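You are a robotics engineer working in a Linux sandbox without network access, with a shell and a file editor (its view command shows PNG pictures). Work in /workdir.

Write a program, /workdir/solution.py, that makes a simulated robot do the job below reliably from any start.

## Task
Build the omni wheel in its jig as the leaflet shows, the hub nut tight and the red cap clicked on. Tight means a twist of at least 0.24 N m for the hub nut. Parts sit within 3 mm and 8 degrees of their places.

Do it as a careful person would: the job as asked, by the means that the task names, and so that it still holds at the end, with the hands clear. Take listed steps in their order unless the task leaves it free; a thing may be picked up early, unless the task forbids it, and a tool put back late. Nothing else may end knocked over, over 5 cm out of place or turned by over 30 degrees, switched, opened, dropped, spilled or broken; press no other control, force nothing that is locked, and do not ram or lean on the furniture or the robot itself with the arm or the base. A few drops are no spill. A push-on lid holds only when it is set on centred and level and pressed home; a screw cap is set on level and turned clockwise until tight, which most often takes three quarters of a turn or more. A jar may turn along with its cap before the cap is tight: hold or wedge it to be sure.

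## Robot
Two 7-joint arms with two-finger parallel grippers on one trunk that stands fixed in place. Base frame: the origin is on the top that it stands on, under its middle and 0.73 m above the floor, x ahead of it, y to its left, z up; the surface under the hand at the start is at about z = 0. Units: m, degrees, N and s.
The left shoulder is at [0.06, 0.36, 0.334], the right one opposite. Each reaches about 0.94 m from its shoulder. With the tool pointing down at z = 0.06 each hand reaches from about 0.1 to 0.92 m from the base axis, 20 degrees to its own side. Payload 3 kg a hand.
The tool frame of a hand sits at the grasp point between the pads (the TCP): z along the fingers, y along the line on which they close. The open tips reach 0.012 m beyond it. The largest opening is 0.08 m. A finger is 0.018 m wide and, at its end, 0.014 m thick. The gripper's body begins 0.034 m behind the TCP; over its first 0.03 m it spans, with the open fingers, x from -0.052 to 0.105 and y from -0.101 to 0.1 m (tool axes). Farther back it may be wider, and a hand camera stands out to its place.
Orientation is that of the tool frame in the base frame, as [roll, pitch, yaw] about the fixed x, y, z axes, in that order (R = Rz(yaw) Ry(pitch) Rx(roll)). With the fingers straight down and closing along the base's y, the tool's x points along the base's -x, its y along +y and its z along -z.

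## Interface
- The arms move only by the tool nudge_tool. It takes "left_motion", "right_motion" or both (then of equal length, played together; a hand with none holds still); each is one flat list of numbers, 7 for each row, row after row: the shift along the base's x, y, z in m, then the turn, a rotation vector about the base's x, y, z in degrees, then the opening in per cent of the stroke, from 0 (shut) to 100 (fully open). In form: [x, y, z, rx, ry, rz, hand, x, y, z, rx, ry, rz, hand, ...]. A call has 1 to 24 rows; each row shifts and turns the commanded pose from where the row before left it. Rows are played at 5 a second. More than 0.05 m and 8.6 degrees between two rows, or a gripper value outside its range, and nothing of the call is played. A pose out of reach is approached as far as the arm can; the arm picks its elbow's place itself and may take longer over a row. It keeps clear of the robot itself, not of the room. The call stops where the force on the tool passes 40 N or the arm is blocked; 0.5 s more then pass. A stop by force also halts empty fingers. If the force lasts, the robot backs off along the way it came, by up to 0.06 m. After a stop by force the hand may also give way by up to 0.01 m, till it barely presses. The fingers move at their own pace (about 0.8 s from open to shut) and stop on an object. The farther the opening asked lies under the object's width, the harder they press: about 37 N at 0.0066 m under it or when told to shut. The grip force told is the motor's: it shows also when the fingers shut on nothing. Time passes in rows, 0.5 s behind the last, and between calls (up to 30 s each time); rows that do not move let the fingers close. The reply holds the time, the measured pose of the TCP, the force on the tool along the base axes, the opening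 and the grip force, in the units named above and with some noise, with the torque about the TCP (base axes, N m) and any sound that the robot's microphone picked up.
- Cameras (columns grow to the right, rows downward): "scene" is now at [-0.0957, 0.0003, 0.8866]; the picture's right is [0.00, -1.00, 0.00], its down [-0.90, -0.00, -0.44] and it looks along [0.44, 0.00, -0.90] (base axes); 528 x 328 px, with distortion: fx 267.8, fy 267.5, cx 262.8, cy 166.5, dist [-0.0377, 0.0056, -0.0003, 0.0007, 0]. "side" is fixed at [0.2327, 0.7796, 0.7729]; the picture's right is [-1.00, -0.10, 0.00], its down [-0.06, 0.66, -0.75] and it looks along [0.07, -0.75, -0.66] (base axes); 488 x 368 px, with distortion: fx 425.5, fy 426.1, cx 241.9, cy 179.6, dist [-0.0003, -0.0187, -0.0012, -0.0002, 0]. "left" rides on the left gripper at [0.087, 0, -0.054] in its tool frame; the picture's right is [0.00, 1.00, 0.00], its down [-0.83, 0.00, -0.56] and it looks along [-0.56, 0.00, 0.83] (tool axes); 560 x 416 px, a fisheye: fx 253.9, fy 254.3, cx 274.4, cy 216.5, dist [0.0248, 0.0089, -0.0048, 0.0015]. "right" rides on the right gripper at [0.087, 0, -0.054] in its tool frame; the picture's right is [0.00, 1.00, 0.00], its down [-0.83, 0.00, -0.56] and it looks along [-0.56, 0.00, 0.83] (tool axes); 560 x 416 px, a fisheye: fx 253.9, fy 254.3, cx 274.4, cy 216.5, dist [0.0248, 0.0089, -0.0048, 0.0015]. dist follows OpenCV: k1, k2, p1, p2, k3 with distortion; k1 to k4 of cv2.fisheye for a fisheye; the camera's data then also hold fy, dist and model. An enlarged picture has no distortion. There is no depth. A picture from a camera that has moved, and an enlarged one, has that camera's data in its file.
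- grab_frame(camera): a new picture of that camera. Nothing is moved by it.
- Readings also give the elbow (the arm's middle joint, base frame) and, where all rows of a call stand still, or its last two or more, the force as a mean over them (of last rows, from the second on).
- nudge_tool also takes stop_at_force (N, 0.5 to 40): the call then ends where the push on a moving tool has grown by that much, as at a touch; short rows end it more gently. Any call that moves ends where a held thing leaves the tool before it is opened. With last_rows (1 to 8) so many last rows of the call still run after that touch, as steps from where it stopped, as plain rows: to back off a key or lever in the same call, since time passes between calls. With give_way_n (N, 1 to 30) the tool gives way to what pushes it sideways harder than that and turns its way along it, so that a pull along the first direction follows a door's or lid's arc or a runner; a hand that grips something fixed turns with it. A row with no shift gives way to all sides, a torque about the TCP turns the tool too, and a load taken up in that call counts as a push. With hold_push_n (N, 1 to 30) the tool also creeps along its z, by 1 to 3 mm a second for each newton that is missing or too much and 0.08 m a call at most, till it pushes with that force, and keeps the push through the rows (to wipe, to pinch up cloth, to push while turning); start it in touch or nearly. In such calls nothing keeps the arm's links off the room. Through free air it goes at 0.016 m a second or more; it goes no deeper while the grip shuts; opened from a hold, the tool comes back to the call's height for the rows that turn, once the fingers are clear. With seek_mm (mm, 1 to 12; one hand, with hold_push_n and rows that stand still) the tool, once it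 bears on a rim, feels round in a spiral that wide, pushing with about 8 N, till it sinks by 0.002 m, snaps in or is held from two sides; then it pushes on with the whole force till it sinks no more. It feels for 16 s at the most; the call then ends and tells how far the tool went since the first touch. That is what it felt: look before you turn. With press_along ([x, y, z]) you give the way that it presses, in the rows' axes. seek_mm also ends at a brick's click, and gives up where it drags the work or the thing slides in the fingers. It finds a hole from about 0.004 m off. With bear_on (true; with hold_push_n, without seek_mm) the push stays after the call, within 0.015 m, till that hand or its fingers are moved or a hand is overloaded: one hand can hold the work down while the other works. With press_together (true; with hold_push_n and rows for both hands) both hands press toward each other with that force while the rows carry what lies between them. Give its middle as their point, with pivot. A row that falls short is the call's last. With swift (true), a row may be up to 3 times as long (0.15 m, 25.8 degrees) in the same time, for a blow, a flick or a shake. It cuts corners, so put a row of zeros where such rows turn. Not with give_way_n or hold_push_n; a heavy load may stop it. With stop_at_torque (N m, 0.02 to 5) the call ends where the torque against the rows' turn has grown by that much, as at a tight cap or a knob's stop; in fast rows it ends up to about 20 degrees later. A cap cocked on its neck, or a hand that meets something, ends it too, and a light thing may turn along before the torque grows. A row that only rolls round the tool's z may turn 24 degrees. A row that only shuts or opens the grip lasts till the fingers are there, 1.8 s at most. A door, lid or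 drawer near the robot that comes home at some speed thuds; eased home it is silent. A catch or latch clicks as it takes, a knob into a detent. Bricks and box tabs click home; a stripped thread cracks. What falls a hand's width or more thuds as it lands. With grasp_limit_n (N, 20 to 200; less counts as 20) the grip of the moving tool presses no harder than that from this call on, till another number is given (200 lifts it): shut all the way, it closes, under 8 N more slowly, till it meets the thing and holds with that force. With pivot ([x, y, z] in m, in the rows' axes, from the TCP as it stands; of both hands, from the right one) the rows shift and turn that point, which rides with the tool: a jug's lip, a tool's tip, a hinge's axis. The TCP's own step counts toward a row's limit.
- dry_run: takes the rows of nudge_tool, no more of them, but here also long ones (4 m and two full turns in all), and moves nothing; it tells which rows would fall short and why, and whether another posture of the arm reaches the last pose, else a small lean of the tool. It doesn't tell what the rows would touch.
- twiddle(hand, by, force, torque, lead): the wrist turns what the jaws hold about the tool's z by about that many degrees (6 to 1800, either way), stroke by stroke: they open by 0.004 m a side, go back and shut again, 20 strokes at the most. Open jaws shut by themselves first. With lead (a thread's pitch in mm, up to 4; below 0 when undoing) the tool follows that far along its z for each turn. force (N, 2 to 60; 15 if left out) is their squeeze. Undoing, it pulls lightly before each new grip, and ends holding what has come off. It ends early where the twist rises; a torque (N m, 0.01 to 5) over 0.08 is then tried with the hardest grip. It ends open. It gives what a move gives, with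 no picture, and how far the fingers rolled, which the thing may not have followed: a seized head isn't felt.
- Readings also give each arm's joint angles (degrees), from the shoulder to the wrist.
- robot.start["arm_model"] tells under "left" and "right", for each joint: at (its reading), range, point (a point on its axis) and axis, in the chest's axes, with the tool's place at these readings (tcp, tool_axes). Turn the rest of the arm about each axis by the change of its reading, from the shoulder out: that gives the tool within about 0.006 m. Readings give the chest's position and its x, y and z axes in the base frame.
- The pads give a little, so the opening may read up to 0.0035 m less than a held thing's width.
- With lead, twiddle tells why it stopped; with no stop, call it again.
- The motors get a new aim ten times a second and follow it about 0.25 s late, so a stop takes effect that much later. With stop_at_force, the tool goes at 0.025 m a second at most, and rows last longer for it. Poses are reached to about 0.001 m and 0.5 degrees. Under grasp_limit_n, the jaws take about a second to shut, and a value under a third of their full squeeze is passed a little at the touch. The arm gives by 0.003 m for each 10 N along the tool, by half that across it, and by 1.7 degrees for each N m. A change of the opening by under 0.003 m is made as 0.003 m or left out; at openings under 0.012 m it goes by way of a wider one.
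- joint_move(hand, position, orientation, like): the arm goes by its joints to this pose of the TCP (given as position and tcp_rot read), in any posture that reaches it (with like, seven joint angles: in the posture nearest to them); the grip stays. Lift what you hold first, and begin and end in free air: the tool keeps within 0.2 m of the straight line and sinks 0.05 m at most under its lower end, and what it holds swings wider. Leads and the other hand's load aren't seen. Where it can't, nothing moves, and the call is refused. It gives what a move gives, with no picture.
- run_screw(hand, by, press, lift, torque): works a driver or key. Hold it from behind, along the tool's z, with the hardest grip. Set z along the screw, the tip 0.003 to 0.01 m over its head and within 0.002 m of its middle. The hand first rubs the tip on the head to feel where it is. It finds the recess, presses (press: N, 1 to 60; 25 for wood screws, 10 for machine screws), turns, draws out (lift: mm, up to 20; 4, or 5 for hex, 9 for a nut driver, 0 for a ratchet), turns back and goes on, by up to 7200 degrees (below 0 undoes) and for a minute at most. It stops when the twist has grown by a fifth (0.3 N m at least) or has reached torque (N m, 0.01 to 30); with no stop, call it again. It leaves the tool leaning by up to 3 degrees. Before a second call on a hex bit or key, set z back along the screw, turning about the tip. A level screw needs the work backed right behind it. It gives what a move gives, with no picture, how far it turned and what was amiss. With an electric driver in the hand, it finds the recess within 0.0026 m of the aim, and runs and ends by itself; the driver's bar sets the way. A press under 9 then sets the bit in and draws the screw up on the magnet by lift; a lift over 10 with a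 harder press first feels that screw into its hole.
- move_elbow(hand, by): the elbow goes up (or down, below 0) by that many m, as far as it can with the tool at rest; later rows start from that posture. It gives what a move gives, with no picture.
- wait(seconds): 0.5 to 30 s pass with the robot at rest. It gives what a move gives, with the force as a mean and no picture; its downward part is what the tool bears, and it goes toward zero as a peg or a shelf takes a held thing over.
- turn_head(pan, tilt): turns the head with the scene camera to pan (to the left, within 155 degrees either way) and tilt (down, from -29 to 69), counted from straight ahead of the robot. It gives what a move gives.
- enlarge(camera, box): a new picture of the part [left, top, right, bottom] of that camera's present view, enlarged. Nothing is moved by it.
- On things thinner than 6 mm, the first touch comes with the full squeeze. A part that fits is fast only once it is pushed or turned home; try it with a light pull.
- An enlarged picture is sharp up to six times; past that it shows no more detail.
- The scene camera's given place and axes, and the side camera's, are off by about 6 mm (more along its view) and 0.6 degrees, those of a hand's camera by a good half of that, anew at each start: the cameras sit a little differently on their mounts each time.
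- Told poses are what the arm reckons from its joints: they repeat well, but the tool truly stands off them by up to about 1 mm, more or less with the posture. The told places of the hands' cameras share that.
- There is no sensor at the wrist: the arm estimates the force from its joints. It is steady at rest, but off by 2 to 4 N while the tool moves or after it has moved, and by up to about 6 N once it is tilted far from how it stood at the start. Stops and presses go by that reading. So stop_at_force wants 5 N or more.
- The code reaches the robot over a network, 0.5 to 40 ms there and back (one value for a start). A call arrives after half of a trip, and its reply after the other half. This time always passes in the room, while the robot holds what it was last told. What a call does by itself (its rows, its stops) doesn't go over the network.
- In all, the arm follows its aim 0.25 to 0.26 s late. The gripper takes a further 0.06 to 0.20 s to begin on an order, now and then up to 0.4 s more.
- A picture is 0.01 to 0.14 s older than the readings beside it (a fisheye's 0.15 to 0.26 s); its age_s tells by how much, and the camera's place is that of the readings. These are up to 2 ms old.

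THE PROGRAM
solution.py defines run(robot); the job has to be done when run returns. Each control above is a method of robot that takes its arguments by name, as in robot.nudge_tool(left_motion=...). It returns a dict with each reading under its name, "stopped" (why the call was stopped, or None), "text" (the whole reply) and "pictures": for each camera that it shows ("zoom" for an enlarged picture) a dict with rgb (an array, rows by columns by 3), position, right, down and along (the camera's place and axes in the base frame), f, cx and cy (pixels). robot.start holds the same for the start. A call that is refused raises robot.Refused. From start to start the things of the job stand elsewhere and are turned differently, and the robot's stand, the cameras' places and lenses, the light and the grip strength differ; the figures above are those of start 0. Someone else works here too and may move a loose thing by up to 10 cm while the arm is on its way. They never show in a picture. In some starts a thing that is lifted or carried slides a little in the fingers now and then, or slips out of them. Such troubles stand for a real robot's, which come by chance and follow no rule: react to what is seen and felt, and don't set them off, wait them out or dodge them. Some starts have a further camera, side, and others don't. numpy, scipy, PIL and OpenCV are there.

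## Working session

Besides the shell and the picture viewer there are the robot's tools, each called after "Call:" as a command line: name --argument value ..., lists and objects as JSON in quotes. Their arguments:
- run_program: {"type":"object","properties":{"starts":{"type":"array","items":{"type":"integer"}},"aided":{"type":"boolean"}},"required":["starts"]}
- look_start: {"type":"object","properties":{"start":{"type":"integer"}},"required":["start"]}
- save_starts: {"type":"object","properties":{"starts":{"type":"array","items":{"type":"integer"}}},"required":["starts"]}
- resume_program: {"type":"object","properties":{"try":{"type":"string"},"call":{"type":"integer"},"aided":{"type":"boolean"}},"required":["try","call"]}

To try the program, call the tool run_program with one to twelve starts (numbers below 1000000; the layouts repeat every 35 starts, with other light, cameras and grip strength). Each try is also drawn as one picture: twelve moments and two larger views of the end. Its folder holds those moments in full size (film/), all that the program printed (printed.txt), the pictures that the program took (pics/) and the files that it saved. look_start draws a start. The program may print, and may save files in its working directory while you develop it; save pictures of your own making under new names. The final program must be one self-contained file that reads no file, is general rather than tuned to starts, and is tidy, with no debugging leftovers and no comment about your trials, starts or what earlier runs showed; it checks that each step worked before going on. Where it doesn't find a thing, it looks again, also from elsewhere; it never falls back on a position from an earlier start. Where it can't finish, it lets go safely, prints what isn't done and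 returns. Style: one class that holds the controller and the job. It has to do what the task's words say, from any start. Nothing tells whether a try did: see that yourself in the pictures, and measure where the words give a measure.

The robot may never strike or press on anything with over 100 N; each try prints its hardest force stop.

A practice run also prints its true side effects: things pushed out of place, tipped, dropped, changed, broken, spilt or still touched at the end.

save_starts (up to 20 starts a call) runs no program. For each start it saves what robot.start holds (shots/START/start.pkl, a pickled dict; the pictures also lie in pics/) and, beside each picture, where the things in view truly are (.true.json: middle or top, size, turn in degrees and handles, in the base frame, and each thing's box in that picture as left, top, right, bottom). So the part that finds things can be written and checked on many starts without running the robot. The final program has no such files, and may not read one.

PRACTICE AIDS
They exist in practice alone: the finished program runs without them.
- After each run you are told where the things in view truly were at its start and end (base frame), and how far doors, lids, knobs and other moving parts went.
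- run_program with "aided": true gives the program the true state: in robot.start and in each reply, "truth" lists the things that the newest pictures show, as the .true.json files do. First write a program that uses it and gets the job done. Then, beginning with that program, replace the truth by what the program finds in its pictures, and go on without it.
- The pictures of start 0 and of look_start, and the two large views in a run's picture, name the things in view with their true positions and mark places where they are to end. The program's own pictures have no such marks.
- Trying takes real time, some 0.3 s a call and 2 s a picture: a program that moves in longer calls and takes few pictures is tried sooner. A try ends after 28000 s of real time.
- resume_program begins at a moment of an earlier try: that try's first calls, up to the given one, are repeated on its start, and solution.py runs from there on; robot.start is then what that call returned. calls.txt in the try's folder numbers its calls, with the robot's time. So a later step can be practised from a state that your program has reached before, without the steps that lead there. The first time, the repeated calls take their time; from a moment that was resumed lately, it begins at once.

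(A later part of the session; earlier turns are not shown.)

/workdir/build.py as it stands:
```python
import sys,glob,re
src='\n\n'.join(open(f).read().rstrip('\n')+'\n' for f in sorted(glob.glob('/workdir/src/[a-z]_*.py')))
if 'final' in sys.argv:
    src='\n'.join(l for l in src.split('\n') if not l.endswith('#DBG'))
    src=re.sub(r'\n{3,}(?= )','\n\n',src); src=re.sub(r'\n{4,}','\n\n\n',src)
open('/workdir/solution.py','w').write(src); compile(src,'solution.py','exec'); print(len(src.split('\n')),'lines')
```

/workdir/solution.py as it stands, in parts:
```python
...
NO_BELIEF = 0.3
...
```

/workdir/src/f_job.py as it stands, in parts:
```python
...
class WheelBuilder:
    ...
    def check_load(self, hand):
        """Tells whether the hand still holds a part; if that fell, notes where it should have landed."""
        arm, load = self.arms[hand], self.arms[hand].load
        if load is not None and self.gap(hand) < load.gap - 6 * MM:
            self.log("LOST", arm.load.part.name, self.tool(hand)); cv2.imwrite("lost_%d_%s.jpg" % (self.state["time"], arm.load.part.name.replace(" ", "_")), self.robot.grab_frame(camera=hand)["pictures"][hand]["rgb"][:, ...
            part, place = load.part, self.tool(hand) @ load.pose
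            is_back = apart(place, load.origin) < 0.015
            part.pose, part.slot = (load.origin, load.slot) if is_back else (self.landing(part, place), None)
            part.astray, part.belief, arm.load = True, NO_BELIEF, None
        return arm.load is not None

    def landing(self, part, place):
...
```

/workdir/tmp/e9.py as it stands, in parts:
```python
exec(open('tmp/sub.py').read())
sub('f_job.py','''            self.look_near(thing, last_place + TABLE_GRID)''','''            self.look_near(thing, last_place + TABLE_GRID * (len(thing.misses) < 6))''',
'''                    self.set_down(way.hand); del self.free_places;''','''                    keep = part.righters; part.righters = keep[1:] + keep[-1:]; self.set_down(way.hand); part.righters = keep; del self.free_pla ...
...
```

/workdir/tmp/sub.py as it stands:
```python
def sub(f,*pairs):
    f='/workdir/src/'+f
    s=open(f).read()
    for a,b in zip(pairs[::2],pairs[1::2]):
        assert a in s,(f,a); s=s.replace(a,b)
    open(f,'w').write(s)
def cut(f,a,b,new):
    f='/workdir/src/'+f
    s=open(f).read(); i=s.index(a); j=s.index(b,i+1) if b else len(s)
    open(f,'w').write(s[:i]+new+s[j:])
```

Call:
run_program --starts '[420,421,422,423,424,425,426,427,428,429,430,431]'

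```text
start 420: the program ran to its end; ended at 786 s after 534 calls; force stops 0; side effects: none; picture: runs/047_start420/film.png
truly, at the start (base frame, m): wheel hub middle [0.284, -0.353, 0.046], turned -147.0 degrees; roller carrier middle [0.174, 0.083, 0.008], turned -142.0 degrees; wheel roller middle [0.145, -0.107, 0.02], turned -61.0 degrees; wheel roller middle [0.17, -0.153, 0.02], turned -61.0 degrees; wheel roller middle [0.195, -0.199, 0.02], turned -61.0 degrees; wheel roller middle [0.22, -0.244, 0.02], turned -61.0 degrees; carrier cover middle [0.331, 0.131, 0.01], turned -104.0 degrees; roller carrier middle [0.269, 0.277, 0.008], turned -58.0 degrees; wheel roller middle [0.212, -0.071, 0.02], turned -61.0 degrees; wheel roller middle [0.237, -0.117, 0.02], turned -61.0 degrees; wheel roller middle [0.262, -0.162, 0.02], turned -61.0 degrees; wheel roller middle [0.287, -0.208, 0.02], turned -61.0 degrees; carrier cover middle [0.529, 0.32, 0.01], turned -109.0 degrees; hub nut middle [0.489, -0.351, 0.011], turned -76.0 degrees; hub cap middle [0.43, -0.284, 0.007], turned 52.0 degrees; wheel leaflet middle [0.618, -0.02, 0.133], turned -85.0 degrees
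truly, at the end (base frame, m): wheel hub middle [0.33, 0.0, 0.054], turned -90.0 degrees; roller carrier middle [0.33, 0.0, 0.026], turned 180.0 degrees; wheel roller middle [0.3, -0.029, 0.066], turned -136.0 degrees; wheel roller middle [0.301, 0.03, 0.066], turned -46.0 degrees; wheel roller middle [0.36, 0.03, 0.066], turned 44.0 degrees; wheel roller middle [0.359, -0.03, 0.066], turned 134.0 degrees; carrier cover middle [0.33, 0.0, 0.044], turned -90.0 degrees; roller carrier middle [0.33, 0.0, 0.062], turned -46.0 degrees; wheel roller middle [0.33, 0.042, 0.031], turned -90.0 degrees; wheel roller middle [0.329, -0.042, 0.031], turned 90.0 degrees; wheel roller middle [0.287, 0.0, 0.031], turned 180.0 degrees; wheel roller middle [0.372, 0.0, 0.031], turned 0.0 degrees; carrier cover middle [0.33, 0.0, 0.08], turned -136.0 degrees; hub nut middle [0.33, 0.0, 0.1], turned -59.0 degrees; hub cap middle [0.33, 0.0, 0.11], turned 99.0 degrees
The wheel is built; the nut bore a twist of 0.68 N m.

start 421: the program ran to its end; ended at 829 s after 572 calls; force stops 0; side effects: none; picture: runs/047_start421/film.png
truly, at the start (base frame, m): wheel hub middle [0.447, 0.006, 0.046], turned -115.0 degrees; roller carrier middle [0.148, 0.099, 0.008], turned -43.0 degrees; wheel roller middle [0.246, -0.038, 0.02], turned -93.0 degrees; wheel roller middle [0.244, -0.09, 0.02], turned -93.0 degrees; wheel roller middle [0.241, -0.142, 0.02], turned -93.0 degrees; wheel roller middle [0.239, -0.194, 0.02], turned -93.0 degrees; carrier cover middle [0.387, 0.258, 0.01], turned -55.0 degrees; roller carrier middle [0.207, 0.317, 0.008], turned 136.0 degrees; wheel roller middle [0.322, -0.042, 0.02], turned -93.0 degrees; wheel roller middle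 [0.32, -0.094, 0.02], turned -93.0 degrees; wheel roller middle [0.317, -0.146, 0.02], turned -93.0 degrees; wheel roller middle [0.315, -0.198, 0.02], turned -93.0 degrees; carrier cover middle [0.355, 0.457, 0.01], turned 1.0 degrees; hub nut middle [0.094, -0.196, 0.011], turned -52.0 degrees; hub cap middle [0.445, -0.289, 0.007], turned 114.0 degrees; wheel leaflet middle [0.621, 0.148, 0.133], turned -84.0 degrees
truly, at the end (base frame, m): wheel hub middle [0.33, 0.1, 0.054], turned -91.0 degrees; roller carrier middle [0.33, 0.1, 0.026], turned -92.0 degrees; wheel roller middle [0.372, 0.099, 0.031], turned -2.0 degrees; wheel roller middle [0.36, 0.129, 0.066], turned -136.0 degrees; wheel roller middle [0.3, 0.071, 0.066], turned -136.0 degrees; wheel roller middle [0.359, 0.07, 0.066], turned -46.0 degrees; carrier cover middle [0.33, 0.1, 0.044], turned -92.0 degrees; roller carrier middle [0.33, 0.1, 0.062], turned 134.0 degrees; wheel roller middle [0.289, 0.102, 0.031], turned -2.0 degrees; wheel roller middle [0.33, 0.058, 0.031], turned -92.0 degrees; wheel roller middle [0.332, 0.142, 0.031], turned -92.0 degrees; wheel roller middle [0.302, 0.13, 0.066], turned -46.0 degrees; carrier cover middle [0.33, 0.1, 0.08], turned -46.0 degrees; hub nut middle [0.33, 0.1, 0.1], turned -67.0 degrees; hub cap middle [0.33, 0.1, 0.11], turned 129.0 degrees
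truly, parts that move: second right window handle turns from 0 (shut) to 90 (open) degrees: 0 at the start, 0 to 0 on the way, 0 at the end
The wheel is built; the nut bore a twist of 0.45 N m.

start 422: the program ran to its end; ended at 876 s after 594 calls; force stops 0; side effects: none; picture: runs/047_start422/film.png
truly, at the start (base frame, m): wheel hub middle [0.741, -0.076, 0.046], turned -76.0 degrees; roller carrier middle [0.194, -0.222, 0.008], turned -7.0 degrees; wheel roller middle [0.523, -0.099, 0.02], turned 4.0 degrees; wheel roller middle [0.575, -0.095, 0.02], turned 4.0 degrees; wheel roller middle [0.627, -0.092, 0.02], turned 4.0 degrees; wheel roller middle [0.679, -0.089, 0.02], turned 4.0 degrees; carrier cover middle [0.155, 0.005, 0.01], turned -173.0 degrees; roller carrier middle [0.011, -0.169, 0.008], turned 8.0 degrees; wheel roller middle [0.518, -0.023, 0.02], turned 4.0 degrees; wheel roller middle [0.57, -0.019, 0.02], turned 4.0 degrees; wheel roller middle [0.622, -0.016, 0.02], turned 4.0 degrees; wheel roller middle [0.674, -0.013, 0.02], turned 4.0 degrees; carrier cover middle [0.08, 0.164, 0.01], turned 18.0 degrees; hub nut middle [0.662, 0.103, 0.011], turned 17.0 degrees; hub cap middle [0.332, -0.195, 0.007], turned 176.0 degrees; wheel leaflet middle [0.422, 0.278, 0.133], turned -4.0 degrees
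truly, at the end (base frame, m): wheel hub middle [0.35, -0.02, 0.054], turned -91.0 degrees; roller carrier middle [0.35, -0.02, 0.026], turned -1.0 degrees; wheel roller middle [0.309, -0.019, 0.031], turned 179.0 degrees; wheel roller middle [0.351, 0.022, 0.031], turned 89.0 degrees; wheel roller middle [0.379, -0.05, 0.066], turned -46.0 degrees; wheel roller middle [0.321, 0.01, 0.066], turned -46.0 degrees; carrier cover middle [0.35, -0.02, 0.044], turned 179.0 degrees; roller carrier middle [0.35, -0.02, 0.062], turned 134.0 degrees; wheel roller middle [0.35, -0.062, 0.031], turned -91.0 degrees; wheel roller middle [0.392, -0.021, 0.031], turned -1.0 degrees; wheel roller middle [0.319, -0.049, 0.066], turned 43.0 degrees; wheel roller middle [0.38, 0.009, 0.066], turned 44.0 degrees; carrier cover middle [0.35, -0.02, 0.08], turned -46.0 degrees; hub nut middle [0.35, -0.02, 0.1], turned 36.0 degrees; hub cap middle [0.35, -0.02, 0.11], turned -169.0 degrees; second left window handle middle [0.041, 0.579, 0.447], turned to 0.0 degrees (shut 0.0, open 90.0)
truly, parts that move: second left window handle turns from 0 (shut) to 90 (open) degrees: 0 at the start, 0 to 0 on the way, 0 at the end
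The wheel is built; the nut bore a twist of 0.47 N m.

start 423: the program ran to its end; ended at 833 s after 550 calls; force stops 0; side effects: none; picture: runs/047_start423/film.png
truly, at the start (base frame, m): wheel hub middle [0.303, -0.471, 0.046], turned 101.0 degrees; roller carrier middle [0.196, -0.02, 0.008], turned -151.0 degrees; wheel roller middle [0.26, -0.23, 0.02], turned -93.0 degrees; wheel roller middle [0.257, -0.282, 0.02], turned -93.0 degrees; wheel roller middle [0.254, -0.334, 0.02], turned -93.0 degrees; wheel roller middle [0.251, -0.386, 0.02], turned -93.0 degrees; carrier cover middle [0.335, 0.052, 0.01], turned -1.0 degrees; roller carrier middle [0.158, 0.227, 0.008], turned -154.0 degrees; wheel roller middle [0.335, -0.234, 0.02], turned -93.0 degrees; wheel roller middle [0.332, -0.286, 0.02], turned -93.0 degrees; wheel roller middle [0.33, -0.338, 0.02], turned -93.0 degrees; wheel roller middle [0.327, -0.39, 0.02], turned -93.0 degrees; carrier cover middle [0.44, 0.208, 0.01], turned 127.0 degrees; hub nut middle [0.148, -0.24, 0.011], turned 6.0 degrees; hub cap middle [0.451, -0.394, 0.007], turned -10.0 degrees; wheel leaflet middle [0.626, -0.117, 0.133], turned -87.0 degrees
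truly, at the end (base frame, m): wheel hub middle [0.33, -0.1, 0.054], turned 180.0 degrees; roller carrier middle [0.33, -0.1, 0.026], turned 179.0 degrees; wheel roller middle [0.288, -0.099, 0.031], turned 179.0 degrees; wheel roller middle [0.301, -0.071, 0.066], turned -45.0 degrees; wheel roller middle [0.301, -0.13, 0.066], turned 45.0 degrees; wheel roller middle [0.36, -0.13, 0.066], turned -45.0 degrees; carrier cover middle [0.33, -0.1, 0.044], turned -1.0 degrees; roller carrier middle [0.33, -0.1, 0.062], turned 135.0 degrees; wheel roller middle [0.33, -0.058, 0.031], turned -91.0 degrees; wheel roller middle [0.329, -0.142, 0.031], turned -91.0 degrees; wheel roller middle [0.371, -0.101, 0.031], turned -1.0 degrees; wheel roller middle [0.36, -0.07, 0.066], turned -135.0 degrees; carrier cover middle [0.33, -0.1, 0.08], turned 45.0 degrees; hub nut middle [0.33, -0.1, 0.1], turned 12.0 degrees; hub cap middle [0.33, -0.1, 0.11], turned 36.0 degrees
The wheel is built; the nut bore a twist of 0.54 N m.

start 424: the program ran to its end; ended at 877 s after 634 calls; force stops 0; side effects: none; picture: runs/047_start424/film.png
truly, at the start (base frame, m): wheel hub middle [0.131, -0.245, 0.046], turned 166.0 degrees; roller carrier middle [0.182, 0.109, 0.008], turned -166.0 degrees; wheel roller middle [0.278, -0.305, 0.02], turned -103.0 degrees; wheel roller middle [0.266, -0.355, 0.02], turned -103.0 degrees; wheel roller middle [0.254, -0.406, 0.02], turned -103.0 degrees; wheel roller middle [0.242, -0.456, 0.02], turned -103.0 degrees; carrier cover middle [0.341, 0.06, 0.01], turned -168.0 degrees; roller carrier middle [0.217, 0.251, 0.008], turned 24.0 degrees; wheel roller middle [0.352, -0.322, 0.02], turned -103.0 degrees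; wheel roller middle [0.34, -0.373, 0.02], turned -103.0 degrees; wheel roller middle [0.328, -0.423, 0.02], turned -103.0 degrees; wheel roller middle [0.316, -0.474, 0.02], turned -103.0 degrees; carrier cover middle [0.376, 0.206, 0.01], turned 152.0 degrees; hub nut middle [0.16, -0.155, 0.011], turned -156.0 degrees; hub cap middle [0.415, -0.376, 0.007], turned -91.0 degrees; wheel leaflet middle [0.588, -0.151, 0.133], turned -86.0 degrees
truly, at the end (base frame, m): wheel hub middle [0.28, -0.15, 0.054], turned 179.0 degrees; roller carrier middle [0.28, -0.15, 0.026], turned 90.0 degrees; wheel roller middle [0.281, -0.191, 0.031], turned -90.0 degrees; wheel roller middle [0.281, -0.108, 0.031], turned -90.0 degrees; wheel roller middle [0.309, -0.18, 0.066], turned 134.0 degrees; wheel roller middle [0.25, -0.179, 0.066], turned 44.0 degrees; carrier cover middle [0.28, -0.15, 0.044], turned 180.0 degrees; roller carrier middle [0.28, -0.15, 0.062], turned -46.0 degrees; wheel roller middle [0.239, -0.15, 0.031], turned 180.0 degrees; wheel roller middle [0.322, -0.15, 0.031], turned 0.0 degrees; wheel roller middle [0.31, -0.121, 0.066], turned -136.0 degrees; wheel roller middle [0.251, -0.12, 0.066], turned 134.0 degrees; carrier cover middle [0.28, -0.15, 0.08], turned 134.0 degrees; hub nut middle [0.28, -0.15, 0.1], turned -170.0 degrees; hub cap middle [0.28, -0.15, 0.11], turned -78.0 degrees
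truly, parts that move: second left window handle turns from 0 (shut) to 90 (open) degrees: 0 at the start, 0 to 0 on the way, 0 at the end; second right window handle turns from 0 (shut) to 90 (open) degrees: 0 at the start, 0 to 0 on the way, 0 at the end
The wheel is built; the nut bore a twist of 0.63 N m.

start 425: the program ran to its end; ended at 741 s after 502 calls; force stops 0; side effects: none; picture: runs/047_start425/film.png
truly, at the start (base frame, m): wheel hub middle [0.449, 0.018, 0.046], turned -12.0 degrees; roller carrier middle [0.138, 0.113, 0.008], turned 28.0 degrees; wheel roller middle [0.133, -0.009, 0.02], turned -87.0 degrees; wheel roller middle [0.135, -0.061, 0.02], turned -87.0 degrees; wheel roller middle [0.138, -0.113, 0.02], turned -87.0 degrees; wheel roller middle [0.14, -0.165, 0.02], turned -87.0 degrees; carrier cover middle [0.416, 0.156, 0.01], turned 166.0 degrees; roller carrier middle [0.27, 0.312, 0.008], turned 12.0 degrees; wheel roller middle [0.209, -0.006, 0.02], turned -87.0 degrees; wheel roller middle [0.211, -0.057, 0.02], turned -87.0 degrees; wheel roller middle [0.213, -0.109, 0.02], turned -87.0 degrees; wheel roller middle [0.216, -0.161, 0.02], turned -87.0 degrees; carrier cover middle [0.486, 0.39, 0.01], turned 108.0 degrees; hub nut middle [0.437, -0.315, 0.011], turned 115.0 degrees; hub cap middle [0.35, -0.244, 0.007], turned 115.0 degrees; wheel leaflet middle [0.62, 0.074, 0.133], turned -85.0 degrees
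truly, at the end (base frame, m): wheel hub middle [0.33, 0.0, 0.054], turned -1.0 degrees; roller carrier middle [0.331, 0.0, 0.026], turned -1.0 degrees; wheel roller middle [0.36, -0.03, 0.066], turned -45.0 degrees; wheel roller middle [0.301, -0.03, 0.066], turned -135.0 degrees; wheel roller middle [0.301, 0.03, 0.066], turned -45.0 degrees; wheel roller middle [0.36, 0.029, 0.066], turned -136.0 degrees; carrier cover middle [0.33, -0.001, 0.044], turned 179.0 degrees; roller carrier middle [0.33, 0.0, 0.062], turned -45.0 degrees; wheel roller middle [0.372, -0.001, 0.031], turned 179.0 degrees; wheel roller middle [0.331, 0.042, 0.031], turned -91.0 degrees; wheel roller middle [0.33, -0.042, 0.031], turned -91.0 degrees; wheel roller middle [0.289, 0.0, 0.031], turned 179.0 degrees; carrier cover middle [0.33, -0.001, 0.08], turned 45.0 degrees; hub nut middle [0.33, 0.0, 0.1], turned 109.0 degrees; hub cap middle [0.33, 0.0, 0.11], turned 129.0 degrees
The wheel is built; the nut bore a twist of 0.47 N m.

start 426: the program ran to its end; ended at 790 s after 529 calls; force stops 0; side effects: none; picture: runs/047_start426/film.png
truly, at the start (base frame, m): wheel hub middle [0.112, -0.231, 0.046], turned -14.0 degrees; roller carrier middle [0.233, 0.09, 0.008], turned 83.0 degrees; wheel roller middle [0.297, -0.215, 0.02], turned -91.0 degrees; wheel roller middle [0.296, -0.267, 0.02], turned -91.0 degrees; wheel roller middle [0.295, -0.319, 0.02], turned -91.0 degrees; wheel roller middle [0.293, -0.371, 0.02], turned -91.0 degrees; carrier cover middle [0.387, 0.03, 0.01], turned -89.0 degrees; roller carrier middle [0.259, 0.241, 0.008], turned 87.0 degrees; wheel roller middle [0.373, -0.217, 0.02], turned -91.0 degrees; wheel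 roller middle [0.372, -0.269, 0.02], turned -91.0 degrees; wheel roller middle [0.371, -0.321, 0.02], turned -91.0 degrees; wheel roller middle [0.369, -0.373, 0.02], turned -91.0 degrees; carrier cover middle [0.457, 0.3, 0.01], turned 12.0 degrees; hub nut middle [0.186, -0.349, 0.011], turned -88.0 degrees; hub cap middle [0.438, -0.412, 0.007], turned -4.0 degrees; wheel leaflet middle [0.578, -0.111, 0.133], turned -90.0 degrees
truly, at the end (base frame, m): wheel hub middle [0.33, -0.1, 0.054], turned -1.0 degrees; roller carrier middle [0.33, -0.1, 0.026], turned 88.0 degrees; wheel roller middle [0.359, -0.13, 0.066], turned -46.0 degrees; wheel roller middle [0.329, -0.141, 0.031], turned -92.0 degrees; wheel roller middle [0.361, -0.071, 0.066], turned -137.0 degrees; wheel roller middle [0.302, -0.07, 0.066], turned -46.0 degrees; carrier cover middle [0.33, -0.1, 0.044], turned -92.0 degrees; roller carrier middle [0.33, -0.1, 0.062], turned 44.0 degrees; wheel roller middle [0.332, -0.058, 0.031], turned -92.0 degrees; wheel roller middle [0.289, -0.099, 0.031], turned 178.0 degrees; wheel roller middle [0.372, -0.101, 0.031], turned -1.0 degrees; wheel roller middle [0.3, -0.129, 0.066], turned -136.0 degrees; carrier cover middle [0.33, -0.1, 0.08], turned -46.0 degrees; hub nut middle [0.33, -0.1, 0.1], turned -4.0 degrees; hub cap middle [0.33, -0.1, 0.11], turned 55.0 degrees
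The wheel is built; the nut bore a twist of 0.47 N m.

start 427: the program ran to its end; ended at 756 s after 528 calls; force stops 0; side effects: none; picture: runs/047_start427/film.png
truly, at the start (base frame, m): wheel hub middle [0.476, -0.412, 0.046], turned -72.0 degrees; roller carrier middle [0.139, 0.007, 0.008], turned 54.0 degrees; wheel roller middle [0.281, -0.235, 0.02], turned -95.0 degrees; wheel roller middle [0.276, -0.287, 0.02], turned -95.0 degrees; wheel roller middle [0.272, -0.339, 0.02], turned -95.0 degrees; wheel roller middle [0.268, -0.39, 0.02], turned -95.0 degrees; carrier cover middle [0.086, 0.161, 0.01], turned 50.0 degrees; roller carrier middle [0.379, 0.061, 0.008], turned 176.0 degrees; wheel roller middle [0.356, -0.241, 0.02], turned -95.0 degrees; wheel roller middle [0.352, -0.293, 0.02], turned -95.0 degrees; wheel roller middle [0.348, -0.345, 0.02], turned -95.0 degrees; wheel roller middle [0.344, -0.397, 0.02], turned -95.0 degrees; carrier cover middle [0.372, 0.236, 0.01], turned 169.0 degrees; hub nut middle [0.473, -0.062, 0.011], turned -44.0 degrees; hub cap middle [0.441, -0.348, 0.007], turned 120.0 degrees; wheel leaflet middle [0.645, -0.1, 0.133], turned -87.0 degrees
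truly, at the end (base frame, m): wheel hub middle [0.33, -0.1, 0.054], turned 0.0 degrees; roller carrier middle [0.33, -0.1, 0.026], turned 1.0 degrees; wheel roller middle [0.288, -0.1, 0.031], turned -179.0 degrees; wheel roller middle [0.371, -0.099, 0.031], turned 1.0 degrees; wheel roller middle [0.36, -0.071, 0.066], turned -135.0 degrees; wheel roller middle [0.3, -0.13, 0.066], turned -135.0 degrees; carrier cover middle [0.33, -0.1, 0.044], turned 1.0 degrees; roller carrier middle [0.33, -0.1, 0.062], turned 135.0 degrees; wheel roller middle [0.329, -0.058, 0.031], turned -89.0 degrees; wheel roller middle [0.331, -0.141, 0.031], turned -89.0 degrees; wheel roller middle [0.36, -0.13, 0.066], turned -45.0 degrees; wheel roller middle [0.301, -0.071, 0.066], turned 135.0 degrees; carrier cover middle [0.33, -0.1, 0.08], turned 135.0 degrees; hub nut middle [0.33, -0.1, 0.1], turned -80.0 degrees; hub cap middle [0.33, -0.1, 0.11], turned 167.0 degrees
The wheel is built; the nut bore a twist of 0.45 N m.

start 428: the program ran to its end; ended at 813 s after 566 calls; force stops 0; side effects: none; picture: runs/047_start428/film.png
truly, at the start (base frame, m): wheel hub middle [0.138, -0.053, 0.046], turned 13.0 degrees; roller carrier middle [0.186, 0.097, 0.008], turned -174.0 degrees; wheel roller middle [0.275, -0.177, 0.02], turned -113.0 degrees; wheel roller middle [0.255, -0.225, 0.02], turned -113.0 degrees; wheel roller middle [0.234, -0.273, 0.02], turned -113.0 degrees; wheel roller middle [0.214, -0.32, 0.02], turned -113.0 degrees; carrier cover middle [0.374, 0.092, 0.01], turned 140.0 degrees; roller carrier middle [0.04, 0.17, 0.008], turned 24.0 degrees; wheel roller middle [0.345, -0.207, 0.02], turned -113.0 degrees;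 wheel roller middle [0.325, -0.254, 0.02], turned -113.0 degrees; wheel roller middle [0.304, -0.302, 0.02], turned -113.0 degrees; wheel roller middle [0.284, -0.35, 0.02], turned -113.0 degrees; carrier cover middle [0.271, 0.321, 0.01], turned -128.0 degrees; hub nut middle [0.433, -0.074, 0.011], turned -150.0 degrees; hub cap middle [0.273, -0.504, 0.007], turned -43.0 degrees; wheel leaflet middle [0.59, -0.04, 0.133], turned -90.0 degrees
truly, at the end (base frame, m): wheel hub middle [0.28, -0.05, 0.054], turned 0.0 degrees; roller carrier middle [0.28, -0.05, 0.026], turned -180.0 degrees; wheel roller middle [0.238, -0.051, 0.031], turned -180.0 degrees; wheel roller middle [0.322, -0.049, 0.031], turned 0.0 degrees; wheel roller middle [0.251, -0.019, 0.066], turned -46.0 degrees; wheel roller middle [0.31, -0.08, 0.066], turned 134.0 degrees; carrier cover middle [0.28, -0.05, 0.044], turned 90.0 degrees; roller carrier middle [0.28, -0.05, 0.062], turned 44.0 degrees; wheel roller middle [0.28, -0.008, 0.031], turned -90.0 degrees; wheel roller middle [0.28, -0.091, 0.031], turned -90.0 degrees; wheel roller middle [0.31, -0.02, 0.066], turned -136.0 degrees; wheel roller middle [0.25, -0.08, 0.066], turned -136.0 degrees; carrier cover middle [0.28, -0.05, 0.08], turned -136.0 degrees; hub nut middle [0.28, -0.05, 0.1], turned -159.0 degrees; hub cap middle [0.28, -0.05, 0.11], turned -173.0 degrees
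truly, parts that move: second right window handle turns from 0 (shut) to 90 (open) degrees: 0 at the start, 0 to 0 on the way, 0 at the end
The wheel is built; the nut bore a twist of 0.52 N m.

start 429: the program ran to its end; ended at 784 s after 526 calls; force stops 0; side effects: none; picture: runs/047_start429/film.png
truly, at the start (base frame, m): wheel hub middle [0.432, -0.216, 0.046], turned -108.0 degrees; roller carrier middle [0.139, 0.152, 0.008], turned 139.0 degrees; wheel roller middle [0.16, -0.043, 0.02], turned -100.0 degrees; wheel roller middle [0.151, -0.094, 0.02], turned -100.0 degrees; wheel roller middle [0.143, -0.145, 0.02], turned -100.0 degrees; wheel roller middle [0.134, -0.197, 0.02], turned -100.0 degrees; carrier cover middle [0.364, 0.259, 0.01], turned 146.0 degrees; roller carrier middle [0.221, 0.496, 0.008], turned 135.0 degrees; wheel roller middle [0.235, -0.055, 0.02], turned -100.0 degrees; wheel roller middle [0.226, -0.107, 0.02], turned -100.0 degrees; wheel roller middle [0.218, -0.158, 0.02], turned -100.0 degrees; wheel roller middle [0.209, -0.209, 0.02], turned -100.0 degrees; carrier cover middle [0.38, 0.41, 0.01], turned -162.0 degrees; hub nut middle [0.358, -0.219, 0.011], turned 29.0 degrees; hub cap middle [0.352, -0.041, 0.007], turned -112.0 degrees; wheel leaflet middle [0.607, 0.086, 0.133], turned -93.0 degrees
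truly, at the end (base frame, m): wheel hub middle [0.33, 0.1, 0.054], turned -91.0 degrees; roller carrier middle [0.33, 0.1, 0.026], turned 89.0 degrees; wheel roller middle [0.301, 0.13, 0.066], turned -46.0 degrees; wheel roller middle [0.329, 0.058, 0.031], turned -91.0 degrees; wheel roller middle [0.359, 0.07, 0.066], turned -46.0 degrees; wheel roller middle [0.36, 0.129, 0.066], turned -136.0 degrees; carrier cover middle [0.33, 0.1, 0.044], turned 179.0 degrees; roller carrier middle [0.33, 0.1, 0.062], turned -136.0 degrees; wheel roller middle [0.371, 0.099, 0.031], turned 179.0 degrees; wheel roller middle [0.33, 0.142, 0.031], turned -91.0 degrees; wheel roller middle [0.288, 0.101, 0.031], turned 179.0 degrees; wheel roller middle [0.3, 0.071, 0.066], turned -136.0 degrees; carrier cover middle [0.33, 0.1, 0.08], turned 134.0 degrees; hub nut middle [0.33, 0.1, 0.1], turned 20.0 degrees; hub cap middle [0.33, 0.1, 0.11], turned -97.0 degrees
truly, parts that move: second right window handle turns from 0 (shut) to 90 (open) degrees: 0 at the start, 0 to 0 on the way, 0 at the end
The wheel is built; the nut bore a twist of 0.49 N m.

start 430: the program ran to its end; ended at 759 s after 518 calls; force stops 0; side effects: none; picture: runs/047_start430/film.png
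truly, at the start (base frame, m): wheel hub middle [0.429, 0.003, 0.046], turned 73.0 degrees; roller carrier middle [0.168, 0.178, 0.008], turned 60.0 degrees; wheel roller middle [0.252, -0.165, 0.02], turned -111.0 degrees; wheel roller middle [0.233, -0.213, 0.02], turned -111.0 degrees; wheel roller middle [0.215, -0.262, 0.02], turned -111.0 degrees; wheel roller middle [0.196, -0.31, 0.02], turned -111.0 degrees; carrier cover middle [0.342, 0.163, 0.01], turned -1.0 degrees; roller carrier middle [0.255, 0.388, 0.008], turned 76.0 degrees; wheel roller middle [0.323, -0.192, 0.02], turned -111.0 degrees; wheel roller middle [0.304, -0.241, 0.02], turned -111.0 degrees; wheel roller middle [0.285, -0.289, 0.02], turned -111.0 degrees; wheel roller middle [0.267, -0.338, 0.02], turned -111.0 degrees; carrier cover middle [0.46, 0.327, 0.01], turned -95.0 degrees; hub nut middle [0.183, 0.042, 0.011], turned 175.0 degrees; hub cap middle [0.398, -0.181, 0.007], turned 33.0 degrees; wheel leaflet middle [0.611, -0.108, 0.133], turned -97.0 degrees
truly, at the end (base frame, m): wheel hub middle [0.33, 0.0, 0.054], turned 90.0 degrees; roller carrier middle [0.33, 0.0, 0.026], turned 0.0 degrees; wheel roller middle [0.33, 0.042, 0.031], turned -90.0 degrees; wheel roller middle [0.33, -0.042, 0.031], turned -90.0 degrees; wheel roller middle [0.3, -0.029, 0.066], turned -136.0 degrees; wheel roller middle [0.359, 0.03, 0.066], turned -135.0 degrees; carrier cover middle [0.33, 0.0, 0.044], turned 0.0 degrees; roller carrier middle [0.33, 0.0, 0.062], turned 45.0 degrees; wheel roller middle [0.372, 0.0, 0.031], turned 0.0 degrees; wheel roller middle [0.288, 0.001, 0.031], turned 180.0 degrees; wheel roller middle [0.3, 0.03, 0.066], turned -45.0 degrees; wheel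 roller middle [0.359, -0.03, 0.066], turned -45.0 degrees; carrier cover middle [0.33, 0.0, 0.08], turned -135.0 degrees; hub nut middle [0.33, 0.0, 0.1], turned 164.0 degrees; hub cap middle [0.33, 0.0, 0.11], turned 34.0 degrees
The wheel is built; the nut bore a twist of 0.47 N m.

start 431: the program ran to its end; ended at 840 s after 571 calls; force stops 0; side effects: none; picture: runs/047_start431/film.png
truly, at the start (base frame, m): wheel hub middle [0.206, -0.063, 0.046], turned -22.0 degrees; roller carrier middle [0.118, 0.114, 0.008], turned -99.0 degrees; wheel roller middle [0.319, 0.051, 0.02], turned -94.0 degrees; wheel roller middle [0.315, -0.001, 0.02], turned -94.0 degrees; wheel roller middle [0.312, -0.053, 0.02], turned -94.0 degrees; wheel roller middle [0.308, -0.104, 0.02], turned -94.0 degrees; carrier cover middle [0.252, 0.329, 0.01], turned -40.0 degrees; roller carrier middle [0.13, 0.482, 0.008], turned 94.0 degrees; wheel roller middle [0.395, 0.046, 0.02], turned -94.0 degrees; wheel roller middle [0.391, -0.006, 0.02], turned -94.0 degrees; wheel roller middle [0.388, -0.058, 0.02], turned -94.0 degrees; wheel roller middle [0.384, -0.109, 0.02], turned -94.0 degrees; carrier cover middle [0.366, 0.589, 0.01], turned 104.0 degrees; hub nut middle [0.144, -0.2, 0.011], turned 7.0 degrees; hub cap middle [0.568, -0.009, 0.007], turned 76.0 degrees; wheel leaflet middle [0.559, 0.261, 0.133], turned -93.0 degrees
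truly, at the end (base frame, m): wheel hub middle [0.33, 0.2, 0.054], turned -1.0 degrees; roller carrier middle [0.33, 0.2, 0.026], turned -91.0 degrees; wheel roller middle [0.289, 0.201, 0.031], turned -1.0 degrees; wheel roller middle [0.372, 0.199, 0.031], turned -1.0 degrees; wheel roller middle [0.36, 0.229, 0.066], turned -136.0 degrees; wheel roller middle [0.3, 0.17, 0.066], turned -136.0 degrees; carrier cover middle [0.331, 0.2, 0.044], turned -91.0 degrees; roller carrier middle [0.33, 0.2, 0.062], turned 44.0 degrees; wheel roller middle [0.359, 0.17, 0.066], turned -46.0 degrees; wheel roller middle [0.331, 0.242, 0.031], turned -91.0 degrees; wheel roller middle [0.33, 0.159, 0.031], turned -91.0 degrees; wheel roller middle [0.301, 0.229, 0.066], turned -46.0 degrees; carrier cover middle [0.33, 0.2, 0.08], turned 45.0 degrees; hub nut middle [0.33, 0.2, 0.1], turned 26.0 degrees; hub cap middle [0.33, 0.2, 0.11], turned -149.0 degrees
The wheel is built; the nut bore a twist of 0.45 N m.
```

```bash
cd /workdir && ls runs/047_start420 runs/047_start420/pics | head -14; ls runs/047_start420/pics | tail -4; tail -3 runs/047_start420/calls.txt; grep -il 'left the tool' runs/047_*/calls.txt runs/047_*/printed.txt; cat runs/047_*/printed.txt | sort | uniq -c | sort -k1nr | head -14; python3 - <<'E'
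import glob,cv2,numpy as np
T=[]
for r in sorted(glob.glob('/workdir/runs/047_*')):
    f=sorted(glob.glob(r+'/pics/*zoom*.png')+glob.glob(r+'/pics/*zoom*.jpg'))
    im=cv2.imread(f[-1]); im=cv2.resize(im,(300,260)); cv2.putText(im,r[-3:],(4,20),0,.7,(0,255,0),2); T.append(im)
cv2.imwrite('/workdir/tmp/end047.png',np.vstack([np.hstack(T[k:k+4]) for k in (0,4,8)]))
E
```

```text
runs/047_start420:
calls.txt
film
film.png
pics
printed.txt
solution.py

runs/047_start420/pics:
000_left.json
000_left.png
000_right.json
000_right.png
000_scene.json
571_zoom.json
571_zoom.png
580_zoom.json
580_zoom.png
531 782.8 s enlarge
532 784.6 s joint_move
533 786.3 s joint_move
      4 The wheel is built; the nut bore a twist of 0.47 N m.
      3 The wheel is built; the nut bore a twist of 0.45 N m.
      1 The wheel is built; the nut bore a twist of 0.49 N m.
      1 The wheel is built; the nut bore a twist of 0.52 N m.
      1 The wheel is built; the nut bore a twist of 0.54 N m.
      1 The wheel is built; the nut bore a twist of 0.63 N m.
      1 The wheel is built; the nut bore a twist of 0.68 N m.
```

View /workdir/tmp/end047.png

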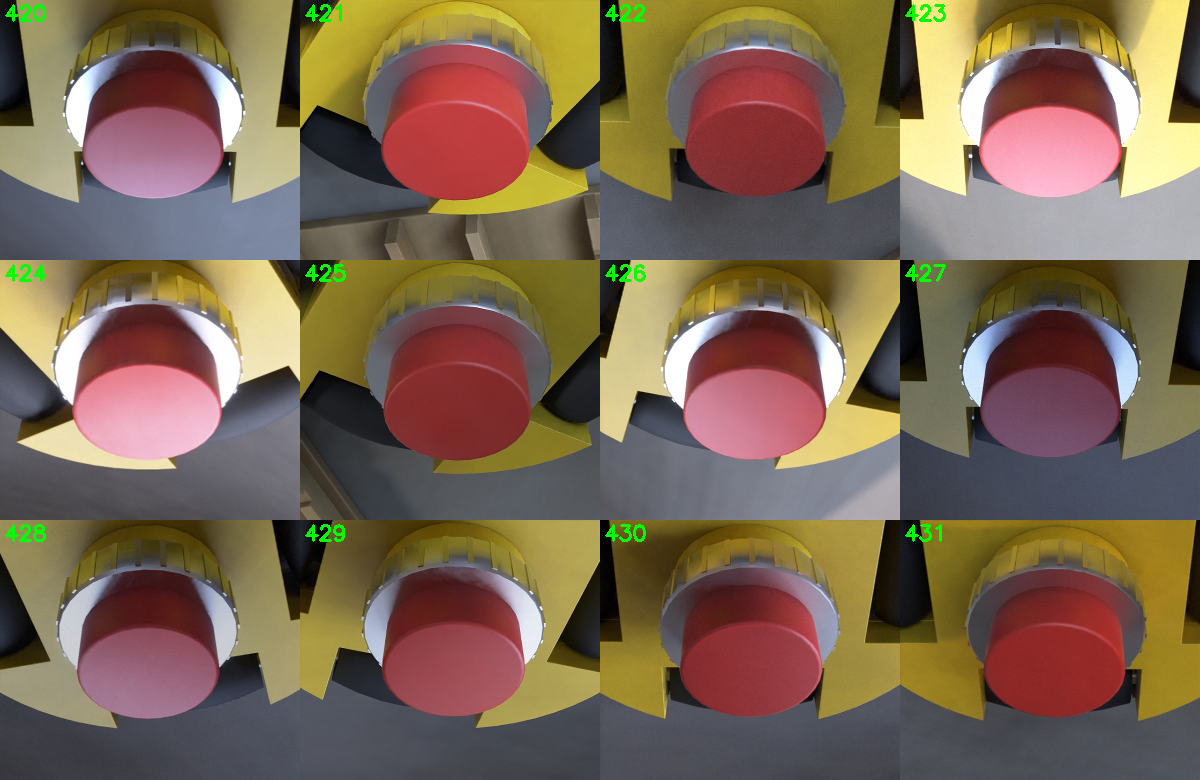

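```bash
cd /workdir && python3 - <<'E'
exec(open('tmp/sub.py').read())
sub('f_job.py','''            part.astray, part.belief, arm.load = True, NO_BELIEF, None
''','''            part.astray, part.belief, arm.load = True, NO_BELIEF, None
            print(f"Setback: the {part.name} slipped out of the {hand} hand.")
''')
E
python3 build.py final; diff solution.py old/final_047.py; grep -cE 'DBG|open\(|pickle|self\.log' solution.py; awk 'length>120{print FNR": "length}' solution.py; cp solution.py old/final_048.py; cp -r src old/src11
```

```text
1748 lines
1441d1440
<             print(f"Setback: the {part.name} slipped out of the {hand} hand.")
0
```

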